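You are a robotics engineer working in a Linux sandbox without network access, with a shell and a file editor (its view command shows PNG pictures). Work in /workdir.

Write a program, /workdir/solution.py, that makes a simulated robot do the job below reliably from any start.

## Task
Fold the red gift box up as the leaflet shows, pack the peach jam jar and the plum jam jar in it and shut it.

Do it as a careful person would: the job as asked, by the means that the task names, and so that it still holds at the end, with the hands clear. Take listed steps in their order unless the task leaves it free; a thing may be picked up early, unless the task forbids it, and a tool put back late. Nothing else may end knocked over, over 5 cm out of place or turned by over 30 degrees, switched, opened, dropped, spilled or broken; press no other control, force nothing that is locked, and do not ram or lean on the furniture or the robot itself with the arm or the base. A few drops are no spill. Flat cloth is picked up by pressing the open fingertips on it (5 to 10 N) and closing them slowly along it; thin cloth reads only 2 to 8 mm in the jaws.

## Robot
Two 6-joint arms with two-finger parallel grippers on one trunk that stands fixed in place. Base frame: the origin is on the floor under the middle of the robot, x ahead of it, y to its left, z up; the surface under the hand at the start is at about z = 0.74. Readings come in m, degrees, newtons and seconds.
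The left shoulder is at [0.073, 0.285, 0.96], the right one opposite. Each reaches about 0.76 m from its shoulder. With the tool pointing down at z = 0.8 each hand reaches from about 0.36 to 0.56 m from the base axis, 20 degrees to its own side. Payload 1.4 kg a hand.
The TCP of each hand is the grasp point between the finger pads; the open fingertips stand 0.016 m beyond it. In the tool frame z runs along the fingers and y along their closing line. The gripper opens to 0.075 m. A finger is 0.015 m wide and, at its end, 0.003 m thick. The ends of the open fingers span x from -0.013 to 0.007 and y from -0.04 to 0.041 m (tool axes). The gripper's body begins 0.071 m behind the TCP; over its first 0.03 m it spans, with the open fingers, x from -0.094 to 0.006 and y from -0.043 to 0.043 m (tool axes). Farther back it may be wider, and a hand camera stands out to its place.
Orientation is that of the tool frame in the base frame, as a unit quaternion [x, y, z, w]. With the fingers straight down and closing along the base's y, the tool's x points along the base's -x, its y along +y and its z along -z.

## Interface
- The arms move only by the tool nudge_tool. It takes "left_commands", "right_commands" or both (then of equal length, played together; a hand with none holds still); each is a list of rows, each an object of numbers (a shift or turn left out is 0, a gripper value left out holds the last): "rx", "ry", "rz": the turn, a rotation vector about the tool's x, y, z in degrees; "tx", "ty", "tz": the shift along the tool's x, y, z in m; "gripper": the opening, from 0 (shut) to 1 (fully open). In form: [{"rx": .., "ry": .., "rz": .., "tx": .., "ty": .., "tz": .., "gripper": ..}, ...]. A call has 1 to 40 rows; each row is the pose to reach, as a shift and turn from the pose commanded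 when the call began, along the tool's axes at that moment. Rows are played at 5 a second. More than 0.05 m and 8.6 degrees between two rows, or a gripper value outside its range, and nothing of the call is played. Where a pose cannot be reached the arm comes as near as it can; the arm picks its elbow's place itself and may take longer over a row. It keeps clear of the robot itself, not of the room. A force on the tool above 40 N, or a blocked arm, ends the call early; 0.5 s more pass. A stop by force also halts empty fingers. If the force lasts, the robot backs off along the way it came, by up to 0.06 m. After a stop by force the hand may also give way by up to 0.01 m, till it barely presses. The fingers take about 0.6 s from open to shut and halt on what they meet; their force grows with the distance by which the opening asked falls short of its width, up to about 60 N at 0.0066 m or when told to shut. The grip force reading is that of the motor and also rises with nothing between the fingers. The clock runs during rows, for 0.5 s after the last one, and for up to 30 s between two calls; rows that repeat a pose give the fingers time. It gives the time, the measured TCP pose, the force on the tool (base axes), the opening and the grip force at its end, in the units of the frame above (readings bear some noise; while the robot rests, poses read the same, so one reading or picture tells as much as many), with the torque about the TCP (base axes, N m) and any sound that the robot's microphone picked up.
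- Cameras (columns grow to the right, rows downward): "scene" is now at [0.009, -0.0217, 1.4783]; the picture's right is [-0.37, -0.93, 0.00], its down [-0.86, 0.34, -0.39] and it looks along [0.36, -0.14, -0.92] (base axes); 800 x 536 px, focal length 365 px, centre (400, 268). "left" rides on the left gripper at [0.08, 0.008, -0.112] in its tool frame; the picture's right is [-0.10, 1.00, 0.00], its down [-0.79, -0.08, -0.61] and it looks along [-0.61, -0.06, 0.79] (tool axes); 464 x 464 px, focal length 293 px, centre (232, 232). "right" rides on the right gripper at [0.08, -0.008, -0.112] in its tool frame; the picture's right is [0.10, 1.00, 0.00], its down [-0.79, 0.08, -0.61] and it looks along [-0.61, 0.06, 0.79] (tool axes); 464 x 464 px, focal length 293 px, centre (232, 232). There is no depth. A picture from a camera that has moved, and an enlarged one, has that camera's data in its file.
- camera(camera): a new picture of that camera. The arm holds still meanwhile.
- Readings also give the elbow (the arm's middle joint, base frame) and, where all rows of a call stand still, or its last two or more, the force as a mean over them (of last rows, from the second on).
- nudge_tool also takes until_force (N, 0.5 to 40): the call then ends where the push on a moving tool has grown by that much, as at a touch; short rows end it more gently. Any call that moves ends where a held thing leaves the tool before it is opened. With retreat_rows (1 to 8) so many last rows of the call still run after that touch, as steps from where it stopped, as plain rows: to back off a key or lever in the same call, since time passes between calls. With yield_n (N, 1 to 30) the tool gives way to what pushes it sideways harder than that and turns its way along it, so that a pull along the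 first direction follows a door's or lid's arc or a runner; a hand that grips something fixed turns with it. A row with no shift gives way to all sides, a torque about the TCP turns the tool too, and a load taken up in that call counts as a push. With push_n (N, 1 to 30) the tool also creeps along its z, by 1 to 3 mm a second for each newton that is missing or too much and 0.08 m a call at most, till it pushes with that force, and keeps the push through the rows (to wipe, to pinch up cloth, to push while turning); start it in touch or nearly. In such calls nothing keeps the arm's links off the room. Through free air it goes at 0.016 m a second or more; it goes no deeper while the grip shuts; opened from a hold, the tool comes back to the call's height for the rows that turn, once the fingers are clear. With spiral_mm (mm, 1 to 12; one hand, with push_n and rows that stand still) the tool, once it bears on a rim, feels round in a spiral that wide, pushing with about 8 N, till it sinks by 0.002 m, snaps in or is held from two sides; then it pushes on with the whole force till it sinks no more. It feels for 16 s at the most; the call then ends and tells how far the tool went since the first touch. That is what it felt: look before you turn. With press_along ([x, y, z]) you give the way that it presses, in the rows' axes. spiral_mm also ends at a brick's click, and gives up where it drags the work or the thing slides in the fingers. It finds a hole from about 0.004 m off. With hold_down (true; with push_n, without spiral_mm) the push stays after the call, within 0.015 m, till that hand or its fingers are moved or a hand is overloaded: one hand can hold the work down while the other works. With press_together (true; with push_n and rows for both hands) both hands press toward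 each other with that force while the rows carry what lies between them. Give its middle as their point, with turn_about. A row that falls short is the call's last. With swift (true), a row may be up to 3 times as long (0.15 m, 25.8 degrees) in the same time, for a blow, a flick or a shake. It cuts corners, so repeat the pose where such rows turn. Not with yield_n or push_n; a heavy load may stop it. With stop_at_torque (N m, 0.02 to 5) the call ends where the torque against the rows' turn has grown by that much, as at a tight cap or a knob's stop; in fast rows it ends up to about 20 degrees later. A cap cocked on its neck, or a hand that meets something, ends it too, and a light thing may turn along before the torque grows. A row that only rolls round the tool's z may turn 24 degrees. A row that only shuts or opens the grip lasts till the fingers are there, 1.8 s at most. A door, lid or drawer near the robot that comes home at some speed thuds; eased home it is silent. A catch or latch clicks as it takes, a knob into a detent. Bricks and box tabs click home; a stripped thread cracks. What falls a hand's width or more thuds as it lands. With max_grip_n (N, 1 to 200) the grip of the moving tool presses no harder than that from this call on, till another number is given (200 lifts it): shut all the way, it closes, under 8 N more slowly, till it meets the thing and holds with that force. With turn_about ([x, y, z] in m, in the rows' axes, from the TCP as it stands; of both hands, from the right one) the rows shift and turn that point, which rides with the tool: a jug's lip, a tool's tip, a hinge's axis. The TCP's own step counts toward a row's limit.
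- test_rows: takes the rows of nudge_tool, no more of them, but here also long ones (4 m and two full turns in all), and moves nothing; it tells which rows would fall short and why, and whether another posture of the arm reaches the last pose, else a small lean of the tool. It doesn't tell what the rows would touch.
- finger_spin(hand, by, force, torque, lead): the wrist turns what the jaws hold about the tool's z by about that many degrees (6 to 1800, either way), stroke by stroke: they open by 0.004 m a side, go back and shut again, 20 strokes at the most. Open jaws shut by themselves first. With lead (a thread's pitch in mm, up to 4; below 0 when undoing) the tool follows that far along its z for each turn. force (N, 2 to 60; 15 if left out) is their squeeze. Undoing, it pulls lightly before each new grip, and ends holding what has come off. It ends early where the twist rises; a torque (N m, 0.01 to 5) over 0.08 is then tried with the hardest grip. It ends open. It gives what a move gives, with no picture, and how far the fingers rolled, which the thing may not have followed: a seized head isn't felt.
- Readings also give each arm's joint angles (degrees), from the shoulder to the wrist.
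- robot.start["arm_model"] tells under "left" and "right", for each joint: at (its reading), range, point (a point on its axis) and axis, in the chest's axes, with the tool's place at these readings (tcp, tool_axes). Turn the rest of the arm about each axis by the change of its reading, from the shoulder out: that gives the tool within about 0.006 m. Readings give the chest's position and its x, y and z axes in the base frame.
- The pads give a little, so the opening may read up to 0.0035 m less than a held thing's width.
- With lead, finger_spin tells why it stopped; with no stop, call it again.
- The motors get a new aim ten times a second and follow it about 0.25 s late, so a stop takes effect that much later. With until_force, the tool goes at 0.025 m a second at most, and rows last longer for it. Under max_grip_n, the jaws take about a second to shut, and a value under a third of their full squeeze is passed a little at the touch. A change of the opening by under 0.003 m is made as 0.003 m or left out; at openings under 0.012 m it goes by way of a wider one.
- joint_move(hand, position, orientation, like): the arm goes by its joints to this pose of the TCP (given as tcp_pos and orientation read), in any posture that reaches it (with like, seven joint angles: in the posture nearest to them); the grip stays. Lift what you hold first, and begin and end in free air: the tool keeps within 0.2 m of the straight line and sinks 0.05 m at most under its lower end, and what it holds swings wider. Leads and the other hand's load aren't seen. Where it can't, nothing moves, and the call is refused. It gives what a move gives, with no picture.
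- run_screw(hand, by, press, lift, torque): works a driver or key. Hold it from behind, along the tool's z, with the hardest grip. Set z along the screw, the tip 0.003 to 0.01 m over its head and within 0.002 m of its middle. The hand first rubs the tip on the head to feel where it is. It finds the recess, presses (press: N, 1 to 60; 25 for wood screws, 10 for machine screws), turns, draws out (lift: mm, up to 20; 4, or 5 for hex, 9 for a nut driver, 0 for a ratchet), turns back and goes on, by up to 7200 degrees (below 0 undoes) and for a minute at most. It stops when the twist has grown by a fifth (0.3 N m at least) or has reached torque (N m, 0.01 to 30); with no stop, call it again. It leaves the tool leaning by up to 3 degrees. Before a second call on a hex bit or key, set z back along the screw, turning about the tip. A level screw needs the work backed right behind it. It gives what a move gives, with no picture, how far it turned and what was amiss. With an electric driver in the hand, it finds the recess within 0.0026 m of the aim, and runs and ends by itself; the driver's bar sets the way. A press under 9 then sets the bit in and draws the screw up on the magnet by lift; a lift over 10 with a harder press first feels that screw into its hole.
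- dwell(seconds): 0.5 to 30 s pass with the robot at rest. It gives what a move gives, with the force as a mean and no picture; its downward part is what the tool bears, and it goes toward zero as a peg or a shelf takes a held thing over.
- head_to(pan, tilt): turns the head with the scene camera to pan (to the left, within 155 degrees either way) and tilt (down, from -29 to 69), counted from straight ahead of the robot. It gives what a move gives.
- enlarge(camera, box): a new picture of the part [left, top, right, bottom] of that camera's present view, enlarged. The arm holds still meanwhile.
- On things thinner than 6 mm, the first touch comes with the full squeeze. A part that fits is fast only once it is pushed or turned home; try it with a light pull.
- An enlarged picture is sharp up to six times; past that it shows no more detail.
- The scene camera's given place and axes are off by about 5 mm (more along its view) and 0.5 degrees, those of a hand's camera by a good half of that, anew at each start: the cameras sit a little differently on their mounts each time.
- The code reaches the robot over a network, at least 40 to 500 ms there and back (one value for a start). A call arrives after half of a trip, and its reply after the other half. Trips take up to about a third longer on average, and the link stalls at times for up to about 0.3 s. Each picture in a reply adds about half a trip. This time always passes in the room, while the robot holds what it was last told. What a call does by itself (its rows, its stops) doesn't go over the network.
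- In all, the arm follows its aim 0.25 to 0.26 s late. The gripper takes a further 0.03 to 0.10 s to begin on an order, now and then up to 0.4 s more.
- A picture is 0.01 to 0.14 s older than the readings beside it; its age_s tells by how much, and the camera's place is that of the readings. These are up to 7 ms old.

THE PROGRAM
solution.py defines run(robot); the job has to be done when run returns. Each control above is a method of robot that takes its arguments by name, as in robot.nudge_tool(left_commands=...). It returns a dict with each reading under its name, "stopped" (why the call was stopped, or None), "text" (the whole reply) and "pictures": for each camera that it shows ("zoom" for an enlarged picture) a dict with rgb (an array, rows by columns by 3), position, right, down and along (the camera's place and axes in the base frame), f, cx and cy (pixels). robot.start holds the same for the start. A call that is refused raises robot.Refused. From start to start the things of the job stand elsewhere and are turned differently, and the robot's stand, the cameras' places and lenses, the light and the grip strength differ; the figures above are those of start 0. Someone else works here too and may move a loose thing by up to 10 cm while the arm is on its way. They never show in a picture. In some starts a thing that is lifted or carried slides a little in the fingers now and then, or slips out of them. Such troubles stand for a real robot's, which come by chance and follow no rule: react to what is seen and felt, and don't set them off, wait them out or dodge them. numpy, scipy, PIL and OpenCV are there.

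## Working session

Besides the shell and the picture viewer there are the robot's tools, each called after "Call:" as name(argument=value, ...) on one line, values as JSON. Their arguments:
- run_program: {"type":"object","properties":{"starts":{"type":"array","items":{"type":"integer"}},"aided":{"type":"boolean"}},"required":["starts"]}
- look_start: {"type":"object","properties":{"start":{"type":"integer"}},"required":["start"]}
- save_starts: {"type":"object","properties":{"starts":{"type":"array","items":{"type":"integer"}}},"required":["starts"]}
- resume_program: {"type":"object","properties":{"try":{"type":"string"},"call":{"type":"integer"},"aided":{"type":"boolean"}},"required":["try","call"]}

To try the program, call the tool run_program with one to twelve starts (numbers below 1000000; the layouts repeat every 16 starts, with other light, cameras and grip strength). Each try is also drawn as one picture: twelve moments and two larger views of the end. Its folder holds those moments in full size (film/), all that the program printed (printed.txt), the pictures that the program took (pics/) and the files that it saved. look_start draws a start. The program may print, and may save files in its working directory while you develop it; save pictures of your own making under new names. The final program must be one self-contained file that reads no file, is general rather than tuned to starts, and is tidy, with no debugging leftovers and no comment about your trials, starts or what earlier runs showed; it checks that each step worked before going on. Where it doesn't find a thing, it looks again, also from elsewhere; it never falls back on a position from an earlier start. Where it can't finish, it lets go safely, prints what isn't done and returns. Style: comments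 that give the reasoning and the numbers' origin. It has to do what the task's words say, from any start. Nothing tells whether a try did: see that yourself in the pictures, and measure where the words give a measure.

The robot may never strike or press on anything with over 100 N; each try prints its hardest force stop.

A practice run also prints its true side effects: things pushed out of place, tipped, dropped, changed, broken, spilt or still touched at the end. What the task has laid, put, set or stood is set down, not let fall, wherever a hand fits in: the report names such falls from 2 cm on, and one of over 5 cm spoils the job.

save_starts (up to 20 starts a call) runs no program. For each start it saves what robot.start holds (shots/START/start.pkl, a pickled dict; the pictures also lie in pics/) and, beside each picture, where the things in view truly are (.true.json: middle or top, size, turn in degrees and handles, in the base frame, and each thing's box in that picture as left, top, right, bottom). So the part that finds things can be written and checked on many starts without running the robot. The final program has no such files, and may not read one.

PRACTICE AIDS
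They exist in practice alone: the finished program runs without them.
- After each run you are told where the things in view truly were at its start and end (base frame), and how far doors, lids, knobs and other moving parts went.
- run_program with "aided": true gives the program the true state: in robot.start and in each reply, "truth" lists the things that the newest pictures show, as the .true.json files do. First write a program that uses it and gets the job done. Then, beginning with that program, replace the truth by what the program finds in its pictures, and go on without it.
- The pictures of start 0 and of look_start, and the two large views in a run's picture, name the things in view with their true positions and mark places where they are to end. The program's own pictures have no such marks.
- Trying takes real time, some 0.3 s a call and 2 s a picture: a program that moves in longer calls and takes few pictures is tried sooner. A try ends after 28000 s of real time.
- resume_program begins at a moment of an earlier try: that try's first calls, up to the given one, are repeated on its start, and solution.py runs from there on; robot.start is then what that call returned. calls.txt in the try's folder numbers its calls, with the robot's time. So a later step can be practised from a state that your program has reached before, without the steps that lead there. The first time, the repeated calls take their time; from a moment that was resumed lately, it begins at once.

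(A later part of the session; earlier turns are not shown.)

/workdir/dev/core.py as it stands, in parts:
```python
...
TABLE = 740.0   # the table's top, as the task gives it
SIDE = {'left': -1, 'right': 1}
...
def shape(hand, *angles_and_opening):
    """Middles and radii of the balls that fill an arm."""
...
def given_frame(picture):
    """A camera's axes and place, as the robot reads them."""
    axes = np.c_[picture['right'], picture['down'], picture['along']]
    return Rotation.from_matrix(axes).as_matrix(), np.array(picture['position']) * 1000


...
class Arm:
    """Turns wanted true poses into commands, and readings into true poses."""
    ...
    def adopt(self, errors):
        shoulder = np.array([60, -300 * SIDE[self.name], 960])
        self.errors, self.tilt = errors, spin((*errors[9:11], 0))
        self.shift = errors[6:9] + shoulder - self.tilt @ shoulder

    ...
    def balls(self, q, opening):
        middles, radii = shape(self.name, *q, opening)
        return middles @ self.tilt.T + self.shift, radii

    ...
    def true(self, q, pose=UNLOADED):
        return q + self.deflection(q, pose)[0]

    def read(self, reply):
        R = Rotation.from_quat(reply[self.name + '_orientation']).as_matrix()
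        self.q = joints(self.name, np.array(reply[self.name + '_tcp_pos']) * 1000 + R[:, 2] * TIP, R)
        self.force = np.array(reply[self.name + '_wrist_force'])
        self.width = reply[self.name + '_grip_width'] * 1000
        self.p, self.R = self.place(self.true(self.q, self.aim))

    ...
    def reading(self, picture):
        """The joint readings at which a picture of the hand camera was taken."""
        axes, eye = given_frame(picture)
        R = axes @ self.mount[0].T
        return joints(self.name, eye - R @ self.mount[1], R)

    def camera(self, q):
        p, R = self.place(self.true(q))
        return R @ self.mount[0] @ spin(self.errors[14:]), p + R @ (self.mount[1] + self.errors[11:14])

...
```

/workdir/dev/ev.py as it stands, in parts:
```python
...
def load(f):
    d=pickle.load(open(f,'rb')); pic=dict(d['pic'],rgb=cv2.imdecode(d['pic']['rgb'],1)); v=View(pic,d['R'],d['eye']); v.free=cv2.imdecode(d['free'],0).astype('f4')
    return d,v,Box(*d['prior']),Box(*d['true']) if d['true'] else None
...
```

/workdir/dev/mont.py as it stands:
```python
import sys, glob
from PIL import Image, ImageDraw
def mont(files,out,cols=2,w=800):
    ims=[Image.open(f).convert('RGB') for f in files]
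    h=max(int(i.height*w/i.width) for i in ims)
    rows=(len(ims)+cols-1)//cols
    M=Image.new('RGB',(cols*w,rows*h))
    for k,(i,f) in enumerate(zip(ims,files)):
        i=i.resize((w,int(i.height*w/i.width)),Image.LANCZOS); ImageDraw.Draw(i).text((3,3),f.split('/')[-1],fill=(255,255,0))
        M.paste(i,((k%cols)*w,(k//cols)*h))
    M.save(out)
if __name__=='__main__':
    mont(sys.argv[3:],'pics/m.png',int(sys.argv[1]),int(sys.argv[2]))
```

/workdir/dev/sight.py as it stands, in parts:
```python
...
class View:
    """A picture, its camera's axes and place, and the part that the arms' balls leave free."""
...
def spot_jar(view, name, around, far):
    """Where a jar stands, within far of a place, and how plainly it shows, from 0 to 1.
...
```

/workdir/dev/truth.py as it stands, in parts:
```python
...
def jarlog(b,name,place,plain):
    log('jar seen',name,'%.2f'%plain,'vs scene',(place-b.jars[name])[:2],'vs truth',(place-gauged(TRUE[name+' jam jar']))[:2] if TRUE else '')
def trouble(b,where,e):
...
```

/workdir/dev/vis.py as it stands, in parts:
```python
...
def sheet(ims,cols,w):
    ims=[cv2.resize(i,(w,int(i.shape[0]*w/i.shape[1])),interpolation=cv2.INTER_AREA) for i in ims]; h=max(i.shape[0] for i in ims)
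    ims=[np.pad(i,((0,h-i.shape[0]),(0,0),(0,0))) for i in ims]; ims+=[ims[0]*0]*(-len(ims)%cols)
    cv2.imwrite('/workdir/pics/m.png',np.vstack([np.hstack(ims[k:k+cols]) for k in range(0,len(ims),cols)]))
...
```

View /workdir/pics/m.png

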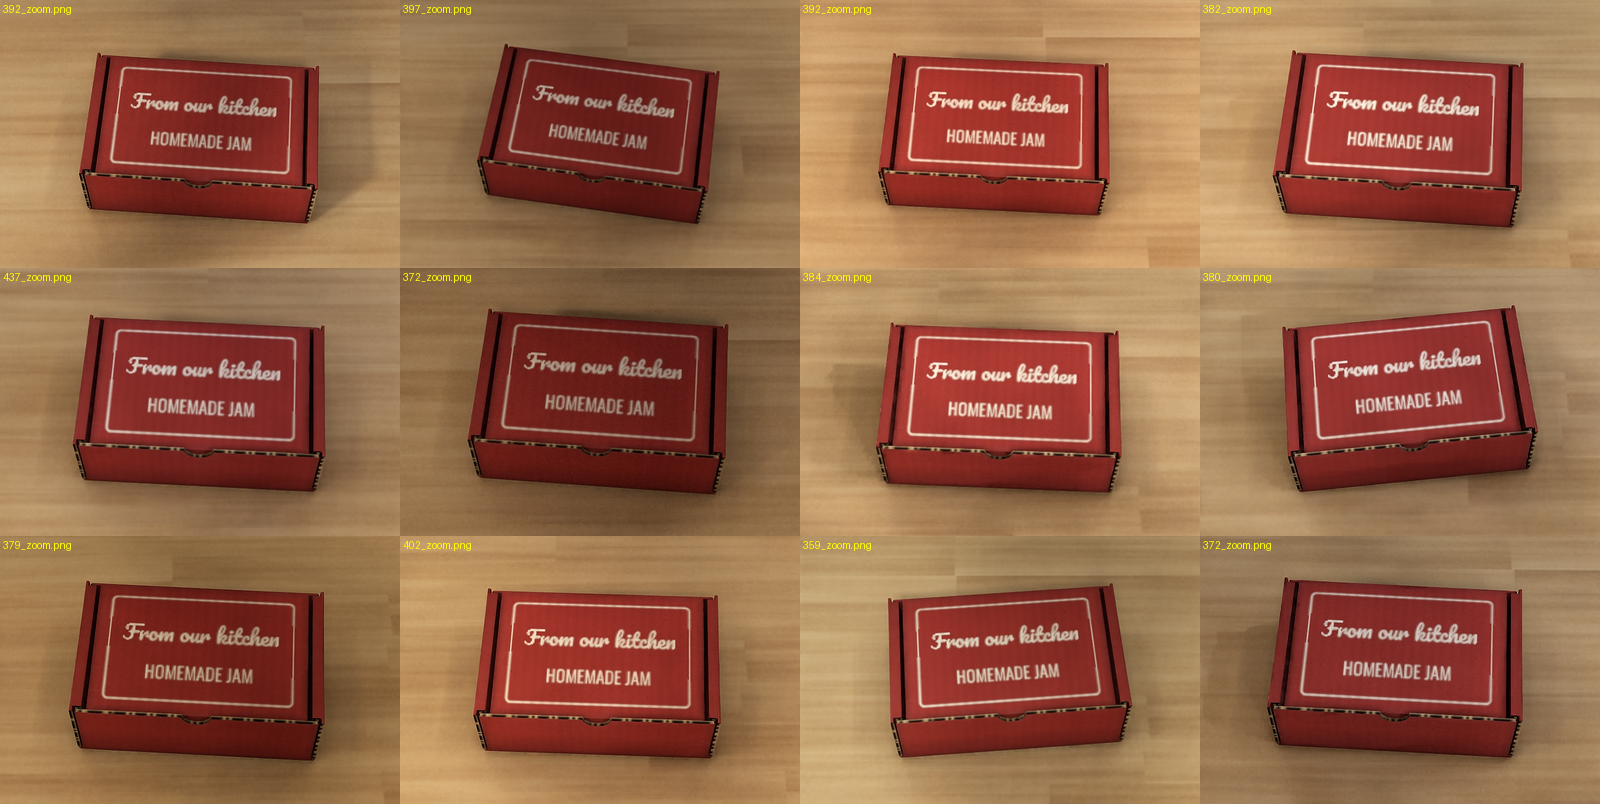

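View /workdir/runs/063_start209/film.png

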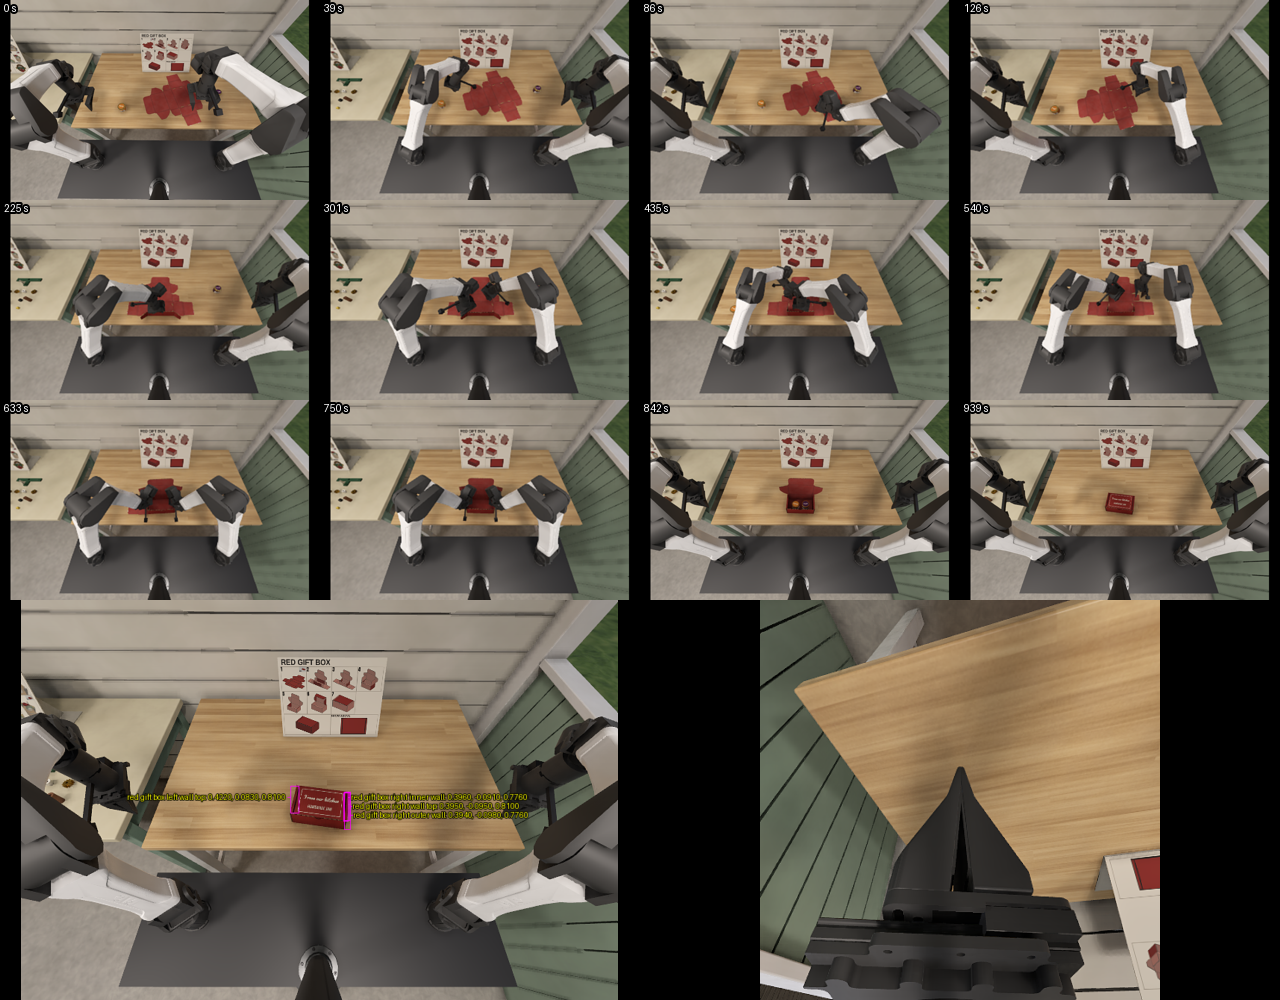

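```bash
cd /workdir; for s in 208 209 210 211 212 214 217 218 220 221 222 223; do ls runs/063_start$s/pics/*zoom.png | tail -3 | head -1; done > /tmp/last.txt; python3 dev/mont.py 6 260 $(cat /tmp/last.txt); cp pics/m.png pics/m2.png; ls runs/063_start212/pics/*.png | tail -52 | xargs -n1 basename | tr '\n' ' '; ls runs/063_start220/pics/*.png | tail -22 | xargs -n1 basename | tr '\n' ' '
```

```text
199_zoom.png 217_zoom.png 218_scene.png 220_zoom.png 238_zoom.png 239_scene.png 241_zoom.png 246_zoom.png 255_zoom.png 278_zoom.png 304_zoom.png 305_scene.png 307_left.png 312_zoom.png 313_scene.png 315_left.png 320_zoom.png 321_scene.png 323_left.png 328_zoom.png 329_scene.png 331_left.png 336_zoom.png 337_scene.png 339_left.png 344_zoom.png 345_scene.png 347_left.png 352_zoom.png 353_scene.png 355_left.png 360_zoom.png 361_scene.png 363_left.png 368_zoom.png 369_scene.png 371_left.png 376_zoom.png 377_scene.png 379_left.png 382_zoom.png 385_zoom.png 389_zoom.png 390_scene.png 392_right.png 395_zoom.png 398_zoom.png 402_zoom.png 403_scene.png 405_zoom.png 437_zoom.png 438_scene.png 247_zoom.png 252_zoom.png 261_zoom.png 284_zoom.png 310_zoom.png 311_scene.png 313_left.png 318_zoom.png 319_scene.png 321_left.png 324_zoom.png 327_zoom.png 331_zoom.png 332_scene.png 334_right.png 337_zoom.png 340_zoom.png 344_zoom.png 345_scene.png 347_zoom.png 379_zoom.png 380_scene.png 
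```

View /workdir/pics/m2.png

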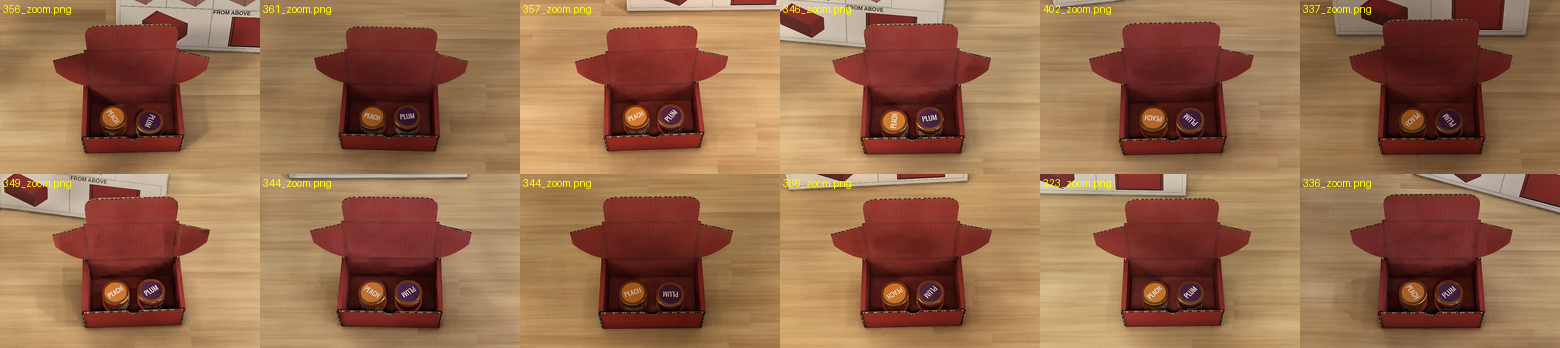

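```bash
cd /workdir; export OMP_NUM_THREADS=1; cat > /tmp/e2.py <<'E'
exec(open('/workdir/dev/vis.py').read())
import glob
def pic(f):
    d=json.load(open(f[:-4]+'.json')); d['rgb']=cv2.imread(f)[...,::-1]; return d
print({k:v for k,v in pic('/workdir/runs/063_start212/pics/307_left.png').items() if k!='rgb'})
for f in sorted(glob.glob('/workdir/runs/063_start212/pics/3*_left.png'))+['/workdir/runs/063_start220/pics/313_left.png','/workdir/runs/063_start220/pics/321_left.png']:
    p=pic(f); v=View(p,*given_frame(p)); pl,sc=spot_jar(v,'peach',np.array([480,420,TABLE]),150); print(f[-25:],pl,'%.2f'%sc)
for k in (305,313,321,369,377):
    p=pic('/workdir/runs/063_start212/pics/%d_scene.png'%k); v=View(p,*given_frame(p)); pl,sc=spot_jar(v,'peach',np.array([400,0,TABLE]),560); print(k,pl,'%.2f'%sc)
E
python3 /tmp/e2.py; P=runs/063_start212/pics; python3 dev/mont.py 4 400 $P/307_left.png $P/371_left.png $P/379_left.png runs/063_start220/pics/313_left.png
```

```text
{'position': [0.3606, 0.4272, 0.888], 'right': [0.0563, 0.9983, 0.0111], 'down': [0.4418, -0.0349, 0.8964], 'along': [0.8954, -0.0455, -0.4431], 'f': 292.8, 'cx': 232.0, 'cy': 232.0, 'age_s': 0.054}
tart212/pics/307_left.png [516. 418. 740.] 0.63
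tart212/pics/315_left.png [516. 418. 740.] 0.63
tart212/pics/323_left.png [516. 418. 740.] 0.63
tart212/pics/331_left.png [518. 418. 740.] 0.61
tart212/pics/339_left.png [516. 418. 740.] 0.63
tart212/pics/347_left.png [516. 418. 740.] 0.64
tart212/pics/355_left.png [516. 418. 740.] 0.62
tart212/pics/363_left.png [516. 418. 740.] 0.64
tart212/pics/371_left.png [516. 418. 740.] 0.63
tart212/pics/379_left.png [516. 418. 740.] 0.63
tart220/pics/313_left.png [364. 444. 740.] 0.65
tart220/pics/321_left.png [362. 446. 740.] 0.65
305 [522. 426. 740.] 0.56
313 [522. 426. 740.] 0.56
321 [522. 426. 740.] 0.56
369 [522. 426. 740.] 0.56
377 [522. 426. 740.] 0.56
```

View /workdir/pics/m.png

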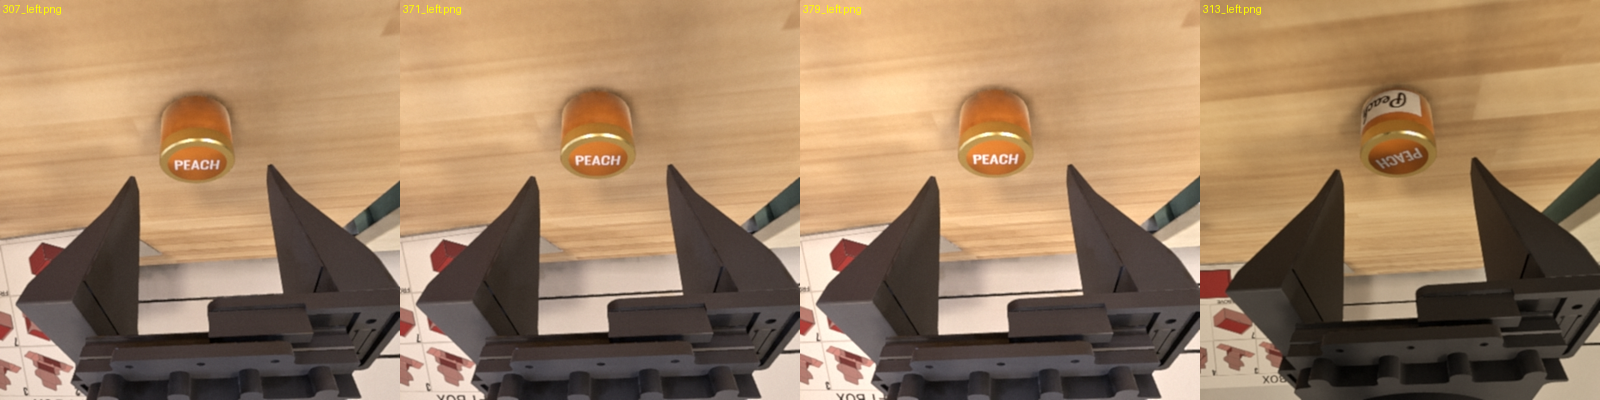

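```bash
cd /workdir; for f in runs/06[02]_start*/log.txt; do awk -v r="${f:5:12}" '/^==/{s=$2} /^jar seen/{print r, substr(s,1,5), $0}' $f; done | sed -E 's/jar seen //; s/_start/ /; s/\[ +/[/g; s/  +/ /g' | awk '{print}' | grep -E 'pack' | cut -c1-90; echo; for f in runs/06[02]_start*/log.txt; do awk -v r="${f:5:12}" '/^==/{s=$2} /^jar seen/{print r, substr(s,1,5), $0}' $f; done | sed -E 's/jar seen //; s/_start/ /; s/\[ +/[/g; s/  +/ /g' | grep -E 'shift' | cut -c1-90 | head -24
```

```text
060 112 pack_ plum 0.67 vs scene [1. -1.] vs truth [0.5 -1.8]
060 112 pack_ peach 0.72 vs scene [-1. -2.] vs truth [4.2 -5.4]
060 116 pack_ peach 0.69 vs scene [2. -4.] vs truth [3.2 -1.6]
060 116 pack_ plum 0.85 vs scene [-2. 0.] vs truth [-3.1 0. ]
060 118 pack_ peach 0.69 vs scene [1. -2.] vs truth [1.5 -1.7]
060 119 pack_ plum 0.75 vs scene [-1. -1.] vs truth [0.5 -3.1]
060 119 pack_ peach 0.68 vs scene [-1. 1.] vs truth [4.6 1.2]
060 119 pack_ plum 0.76 vs scene [0. 0.] vs truth [1.5 -2.1]
060 119 pack_ plum 0.75 vs scene [0. 0.] vs truth [1.5 -2.1]
060 119 pack_ plum 0.76 vs scene [-1. 0.] vs truth [0.5 -2.1]
060 119 pack_ plum 0.76 vs scene [0. 0.] vs truth [1.5 -2.1]
060 119 pack_ plum 0.76 vs scene [0. 0.] vs truth [1.5 -2.1]
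060 119 pack_ plum 0.76 vs scene [0. 0.] vs truth [1.5 -2.1]
060 119 pack_ plum 0.76 vs scene [0. 0.] vs truth [1.5 -2.1]
060 121 pack_ peach 0.75 vs scene [-1. 2.] vs truth [-2. -2.8]
060 121 pack_ plum 0.76 vs scene [3. 3.] vs truth [3.2 1.2]
060 124 pack_ peach 0.71 vs scene [3. -3.] vs truth [7.3 -3.7]
060 124 pack_ plum 0.72 vs scene [2. 1.] vs truth [0.2 1.3]
060 125 pack_ peach 0.72 vs scene [1. -2.] vs truth [-1.1 -3.2]
060 125 pack_ plum 0.71 vs scene [3. 1.] vs truth [4.8 1.8]
060 126 pack_ peach 0.65 vs scene [0. -4.] vs truth [2.8 -3. ]
060 126 pack_ plum 0.78 vs scene [2. 4.] vs truth [0.9 2.9]
060 127 pack_ peach 0.68 vs scene [-2. -1.] vs truth [4. 1.]
060 127 pack_ plum 0.74 vs scene [-1. 5.] vs truth [-1.3 4.1]
062 129 pack_ plum 0.79 vs scene [0. 2.] vs truth [2.8 1.9]
062 129 pack_ peach 0.61 vs scene [47. -29.] vs truth [6.8 0.2]
062 129 pack_ peach 0.70 vs scene [2. -1.] vs truth [5.8 0.2]
062 129 pack_ plum 0.79 vs scene [4. 2.] vs truth [2.8 1.9]
062 130 pack_ peach 0.72 vs scene [-2. 0.] vs truth [4.7 -2.4]
062 130 pack_ plum 0.65 vs scene [1. 0.] vs truth [-3. 2.6]
062 131 pack_ peach 0.64 vs scene [6. -5.] vs truth [6.7 -3.3]
062 131 pack_ plum 0.83 vs scene [-38. 50.] vs truth [-1.3 2. ]
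062 131 pack_ plum 0.70 vs scene [2. 2.] vs truth [-1.3 2. ]
062 133 pack_ peach 0.69 vs scene [-1. -4.] vs truth [1.8 -2.7]
062 133 pack_ plum 0.84 vs scene [2. 1.] vs truth [1.9 3.3]
062 134 pack_ peach 0.67 vs scene [-1. -2.] vs truth [2.1 -2.2]
062 134 pack_ plum 0.66 vs scene [3. 2.] vs truth [0.7 0.8]
062 135 pack_ peach 0.73 vs scene [2. -1.] vs truth [6.3 1. ]
062 135 pack_ plum 0.72 vs scene [5. -1.] vs truth [2.5 -1. ]
062 136 pack_ peach 0.72 vs scene [2. -1.] vs truth [5.8 1.1]
062 136 pack_ plum 0.80 vs scene [5. 2.] vs truth [-0.5 3.1]
062 137 pack_ peach 0.74 vs scene [0. 0.] vs truth [-1.4 -1.9]
062 137 pack_ plum 0.14 vs scene [61. 56.] vs truth [-3.3 11.8]
062 137 pack_ plum 0.79 vs scene [0. 4.] vs truth [1.7 2.7]
062 139 pack_ peach 0.75 vs scene [2. -2.] vs truth [0.9 -3.9]
062 139 pack_ plum 0.73 vs scene [3. 3.] vs truth [4. 3.1]
062 141 pack_ peach 0.72 vs scene [-1. -3.] vs truth [-1.9 -3.6]
062 141 pack_ plum 0.75 vs scene [2. 3.] vs truth [6.6 2.3]
062 142 pack_ peach 0.72 vs scene [1. -2.] vs truth [4.8 -0.1]
062 142 pack_ plum 0.80 vs scene [1. 3.] vs truth [-0.9 4. ]

060 112 shift peach 0.77 vs scene [2. -3.] vs truth [2.2 -3.1]
060 113 shift peach 0.75 vs scene [0. -3.] vs truth [0.5 -1.1]
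060 114 shift peach 0.50 vs scene [-3. 0.] vs truth [0.7 -2.8]
060 114 shift plum 0.78 vs scene [0. 0.] vs truth [-0.4 1.7]
060 115 shift plum 0.82 vs scene [-1. -1.] vs truth [-0.8 -1. ]
060 116 shift plum 0.88 vs scene [-4. -2.] vs truth [-1.4 -0.4]
060 118 shift peach 0.73 vs scene [1. -1.] vs truth [1.3 -0.7]
060 118 shift plum 0.77 vs scene [1. 3.] vs truth [0.7 1.2]
060 119 shift peach 0.56 vs scene [-2. -1.] vs truth [-0.9 2.2]
060 121 shift peach 0.78 vs scene [-1. 1.] vs truth [-0.6 -0.3]
060 121 shift plum 0.79 vs scene [0. 2.] vs truth [1.6 3. ]
060 124 shift peach 0.73 vs scene [0. -3.] vs truth [3.1 -1.7]
060 124 shift plum 0.86 vs scene [-1. 1.] vs truth [-1.2 -0.2]
060 125 shift peach 0.76 vs scene [1. -1.] vs truth [-1.3 -1.7]
060 125 shift plum 0.81 vs scene [0. 3.] vs truth [3.7 2.2]
060 126 shift plum 0.83 vs scene [0. 4.] vs truth [1.1 1.9]
060 127 shift peach 0.73 vs scene [0. 0.] vs truth [3.1 -0.4]
060 127 shift plum 0.84 vs scene [0. 3.] vs truth [-1.1 2.6]
062 129 shift peach 0.73 vs scene [1. -1.] vs truth [1.4 1.2]
062 130 shift peach 0.75 vs scene [-1. -2.] vs truth [3.1 -3.6]
062 130 shift plum 0.25 vs scene [0. -11.] vs truth [-0.1 -10.6]
062 130 shift plum 0.30 vs scene [1. -10.] vs truth [0.9 -9.6]
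062 130 shift plum 0.33 vs scene [-1. -2.] vs truth [-1.1 -1.6]
062 131 shift plum 0.85 vs scene [2. 2.] vs truth [0.7 -0.1]
```

```bash
cd /workdir; export OMP_NUM_THREADS=1; cat > /tmp/e2.py <<'E'
exec(open('/workdir/dev/vis.py').read())
import glob
def pic(f):
    d=json.load(open(f[:-4]+'.json')); d['rgb']=cv2.imread(f)[...,::-1]; return d
st=pickle.load(open('/workdir/shots/2/start.pkl','rb')); arms={n:Arm(n,st) for n in SIDE}; ims=[]
for f,name,at in [('063_start212/pics/307_left','peach',(516,418)),('063_start212/pics/315_left','peach',(516,418)),('063_start212/pics/379_left','peach',(516,418)),('063_start220/pics/313_left','peach',(364,444))]:
    n=f.split('_')[-1]; p=pic('/workdir/runs/%s.png'%f); q=arms[n].reading(p); v=View(p,*given_frame(p),[shape(n,*q,75)])
    pl,sc=spot_jar(v,name,np.array([*at,TABLE]),40); v0=View(p,*given_frame(p)); pl0,sc0=spot_jar(v0,name,np.array([*at,TABLE]),40)
    print(f[-25:],q,pl,'%.2f'%sc,pl0,'%.2f'%sc0); ims.append((v.rgb*(.5+.5*v.free[...,None])).clip(0,255).astype('u1')[...,::-1])
sheet(ims,4,380)
E
python3 /tmp/e2.py; sed -n 268,282p runs/063_start212/calls.txt | cut -c1-100 | head -3
```

```text
63_start212/pics/307_left [-17.8  31.6 102.1  21.7  81.5 -13.7] [516. 418. 740.] 0.63 [516. 418. 740.] 0.63
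63_start212/pics/315_left [-17.6  31.3 102.4  21.4  81.5 -13.6] [515. 418. 740.] 0.64 [515. 418. 740.] 0.64
63_start212/pics/379_left [-18.   31.2 102.1  21.5  81.1 -14. ] [516. 418. 740.] 0.63 [516. 418. 740.] 0.63
63_start220/pics/313_left [-30.   12.2 131.4  15.5  76.7 -30.9] [364. 445. 740.] 0.66 [364. 445. 740.] 0.66
268 601.9 s camera
269 604.5 s nudge_tool
270 606.4 s nudge_tool
```

View /workdir/pics/m.png

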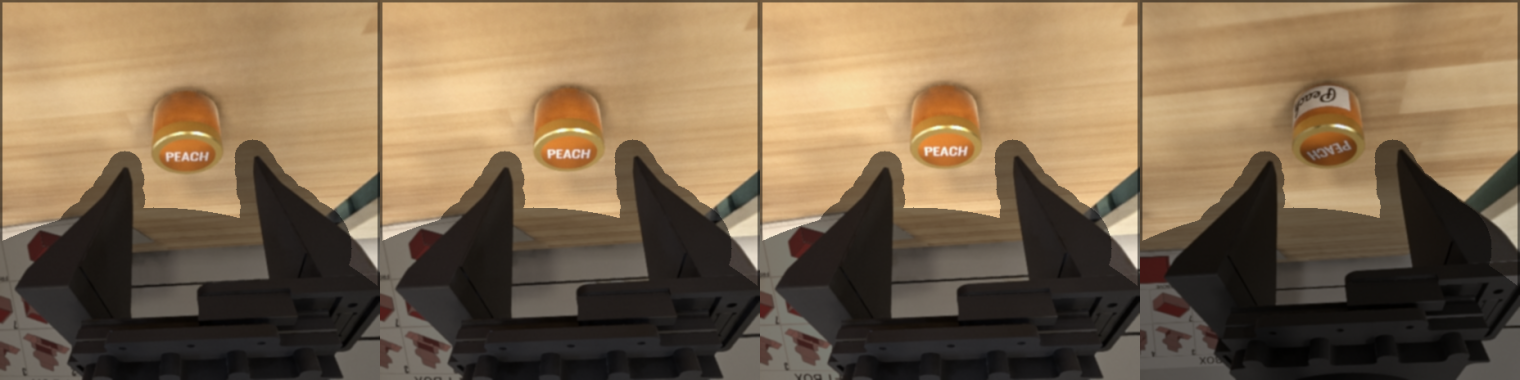

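```bash
cd /workdir; export OMP_NUM_THREADS=1; grep -n '^==' runs/062_start130/log.txt | sed -n 2,6p | cut -c1-70; ls runs/062_start130/pics/*right.png | sed -n 10,16p; cat > /tmp/e3.py <<'E'
exec(open('/workdir/dev/vis.py').read())
import glob
def pic(f):
    d=json.load(open(f[:-4]+'.json')); d['rgb']=cv2.imread(f)[...,::-1]; return d
st=pickle.load(open('/workdir/shots/2/start.pkl','rb')); ims=[]
cks=sorted(int(os.path.basename(f)[:-4]) for f in glob.glob('/workdir/runs/062_start130/ck/*.pkl'))
d,A,*_=pickle.load(open('/workdir/runs/062_start130/ck/%d.pkl'%cks[3],'rb')); a=Arm('right',st); a.mount=A['right']['mount']; a.adopt(A['right']['errors']); print(a.errors,d['jars'])
for f in sorted(glob.glob('/workdir/runs/062_start130/pics/*_right.png'))[11:14]:
    p=pic(f); q=a.reading(p); v=View(p,*a.camera(q),[a.balls(a.true(q),75)]); v0=View(p,*a.camera(q))
    print(f[-14:],spot_jar(v,'plum',d['jars']['plum'],40),spot_jar(v0,'plum',d['jars']['plum'],40)); ims.append((v.rgb*(.5+.5*v.free[...,None])).clip(0,255).astype('u1')[...,::-1])
sheet(ims,3,380)
E
python3 /tmp/e3.py
```

```text
23:== shift_jar_peach_left call 48 t78 cpu7 [412. -57.] -93  | jars {'
28:== shift_jar_plum_right call 57 t95 cpu8 [412. -57.] -93  | jars {'
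35:== shift_jar_plum_right call 66 t110 cpu14 [412. -57.] -93 LI=-3 RI
42:== shift_jar_plum_right call 75 t131 cpu23 [412. -57.] -93 LT=4 LI=
47:== begin_folding call 84 t159 cpu23 [412. -57.] -93 LT=4 LI=-5 RI=-
runs/062_start130/pics/052_right.png
runs/062_start130/pics/055_right.png
runs/062_start130/pics/072_right.png
runs/062_start130/pics/082_right.png
runs/062_start130/pics/093_right.png
runs/062_start130/pics/180_right.png
runs/062_start130/pics/182_right.png
[-0.3 -0.1  0.4  0.8 -0.6  2.5 11.8 -0.6  0.8  0.2 -0.7 -2.7  0.5  3.3  0.2  0.2  0.2] {'plum': array([ 250., -338.,  740.]), 'peach': array([354., 450., 740.])}
/072_right.png (array([ 251., -348.,  740.]), np.float32(0.28890926)) (array([ 249., -337.,  740.]), np.float32(0.7565114))
/082_right.png (array([ 251., -348.,  740.]), np.float32(0.27873656)) (array([ 249., -336.,  740.]), np.float32(0.7573166))
/093_right.png (array([ 250., -349.,  740.]), np.float32(0.27805746)) (array([ 249., -337.,  740.]), np.float32(0.75897175))
```

View /workdir/pics/m.png

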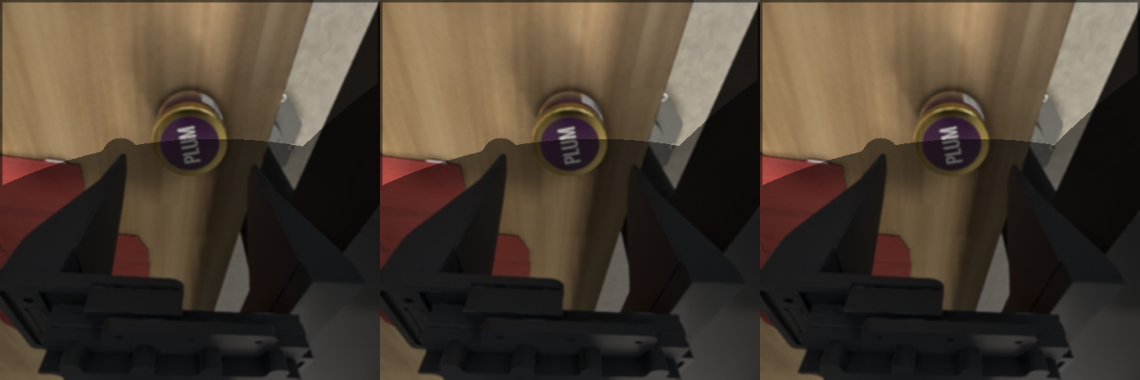

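```bash
cd /workdir; cmp solution.py dev/old/final_v1.py && echo same; wc -l solution.py dev/*.py; ls runs | tail -15
```

```text
same
  1903 solution.py
     4 dev/all.py
    24 dev/body.py
    49 dev/cal.py
    40 dev/colfit.py
   679 dev/core.py
   108 dev/dry.py
     8 dev/ed.py
    22 dev/end.py
    24 dev/ev.py
     8 dev/final.py
    14 dev/geo.py
    28 dev/kin.py
   109 dev/model.py
    13 dev/mont.py
    28 dev/pnp.py
     5 dev/r1.py
    15 dev/rect.py
    19 dev/rect2.py
   436 dev/sight.py
   809 dev/steps.py
    11 dev/t1.py
    15 dev/top.py
    95 dev/truth.py
    15 dev/vis.py
  4481 total
062_start139
062_start141
062_start142
063_start208
063_start209
063_start210
063_start211
063_start212
063_start214
063_start217
063_start218
063_start220
063_start221
063_start222
063_start223
```

```bash
cd /workdir; grep -n "class View" -A75 dev/sight.py
```

```text
58:class View:
59-    """A picture, its camera's axes and place, and the part that the arms' balls leave free."""
60-
61-    def __init__(self, picture, R, eye, balls=()):
62-        self.R, self.eye = R, eye
63-        self.f, self.middle = picture['f'], np.array([picture['cx'], picture['cy']]) - 0.5
64-        self.rgb = cv2.GaussianBlur(np.array(picture['rgb'], np.float32), (0, 0), 0.7)
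65-        self.free = np.pad(np.ones(np.subtract(self.rgb.shape[:2], 6), np.float32), 3)
66-        for middles, radii in balls:
67-            for px, z, c, radius in zip(*self.project(middles), middles, radii + 9):
68-                if z > radius and np.abs(px).max() < 9999:
69-                    size = self.f * radius * np.linalg.norm(c - eye) / z ** 2
70-                    cv2.circle(self.free, (int(px[0]), int(px[1])), int(size), 0, -1)
71-        # The camera's colour cast is taken out by giving the table its usual colour.
72-        colours, seen = self.plan(self.rgb)
73-        r, g, b = colours[seen & (PLAN[..., 0] < 580) & (np.abs(PLAN[..., 1]) < 500)].T
74-        wood = (ratio(r, g) < 0.2) & (ratio(r, b) > 0.08) & (g > 70)
75-        if wood.sum() > 100:
76-            self.rgb *= np.float32(WOOD / np.median(np.c_[r, g, b][wood] / g[wood, None], 0))
77-        self.red = ratio(self.rgb[..., 0], self.rgb[..., 1])
78-
79-    def project(self, points):
80-        q = (points - self.eye) @ self.R
81-        return q[..., :2] / np.maximum(q[..., 2:], 1e-3) * self.f + self.middle, q[..., 2]
82-
83-    def ray(self, px):
84-        return np.concatenate([(px - self.middle) / self.f, np.ones((*px.shape[:-1], 1))], -1) @ self.R.T
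85-
86-    def sample(self, image, px):
87-        px = np.clip(px, -9, 9999).astype(np.float32)
88-        return cv2.remap(image, px[..., 0], px[..., 1], cv2.INTER_LINEAR) if px.size else px[..., 0]
89-
90-    def reach(self, box, points):
91-        """The share of the way to each point after which the line of sight meets the box."""
92-        R, t = box.frames()
93-        eye, ray = (self.eye - t[:, None]) @ R, (points - self.eye) @ R
94-        share = (CARD * (eye[..., 2] > CARD / 2) - eye[..., 2]) / (ray[..., 2] + 1e-9)
95-        inside = beyond(eye[..., :2] + share[..., None] * ray[..., :2]) < 0
96-        return np.where(inside & (share > 0), share, np.inf).min(0)
97-
98-    def edges(self, box):
99-        """The places where the red should end: panel, point, pixel, direction away from the red, depth.
100-
101-        A cut edge that faces the camera is a brown stripe, which has such a place on either side.
102-        """
103-        R, t = (a[EDGE_PANEL] for a in box.frames())
104-        p, along, out = ((R @ a[..., None])[..., 0] for a in (EDGE_POINT, EDGE_ALONG, EDGE_OUT))
105-        sight = self.eye - p - t
106-        sight /= np.linalg.norm(sight, axis=1)[:, None]
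107-        facing = (sight * R[..., 2]).sum(1)
108-        near = R[..., 2] * np.sign(facing)[:, None] * CARD / 2
109-        p = p + t + near
110-        px, z = self.project(p)
111-        stripe = (EDGE_KIND == CUT) & ((sight * out).sum(1) * CARD * self.f > 1.2 * z)
112-        painted = (EDGE_KIND == PRINT) & (facing < -0.3)
113-        n = (self.project(p + along)[0] - px)[:, ::-1] * (1, -1)
114-        away = self.project(p + out - near * stripe[:, None])[0] - px
115-        n *= (np.sign((away * n).sum(1)) / (np.linalg.norm(n, axis=1) + 1e-9))[:, None]
116-        ok = (z > 40) & (p[:, 0] > NEAREST) & (self.sample(self.free, px[None])[0] > 0.9)
117-        ok &= stripe | painted | (EDGE_KIND != PRINT) & (np.abs(facing) > 0.1)
118-        ok[ok] = self.reach(box, (p - out)[ok]) > 1 - 2 / z[ok]
119-        outline = ok & ~stripe & ~painted
120-        ok[outline] = ~self.covered(box, (px + n * 3)[outline])
121-        twice = ok & stripe
122-        panel, p = np.r_[EDGE_PANEL[ok], EDGE_PANEL[twice]], np.r_[p[ok], (p - 2 * near)[twice]]
123-        n, (px, z) = np.r_[n[ok], -n[twice]], self.project(p)
124-        ok = np.r_[stripe[ok], stripe[twice]]
125-        ok[ok] = ~self.covered(box, (px - n * 2)[ok])
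126-        return panel[~ok], p[~ok], px[~ok], n[~ok], z[~ok]
127-
128-    def covered(self, box, px):
129-        return np.isfinite(self.reach(box, self.eye + self.ray(px)))
130-
131-    def offsets(self, px, n, reach):
132-        """How far along each direction the red ends, at the nearest such place; nan where it doesn't."""
133-        k = np.arange(-reach - 2, reach + 3)
```

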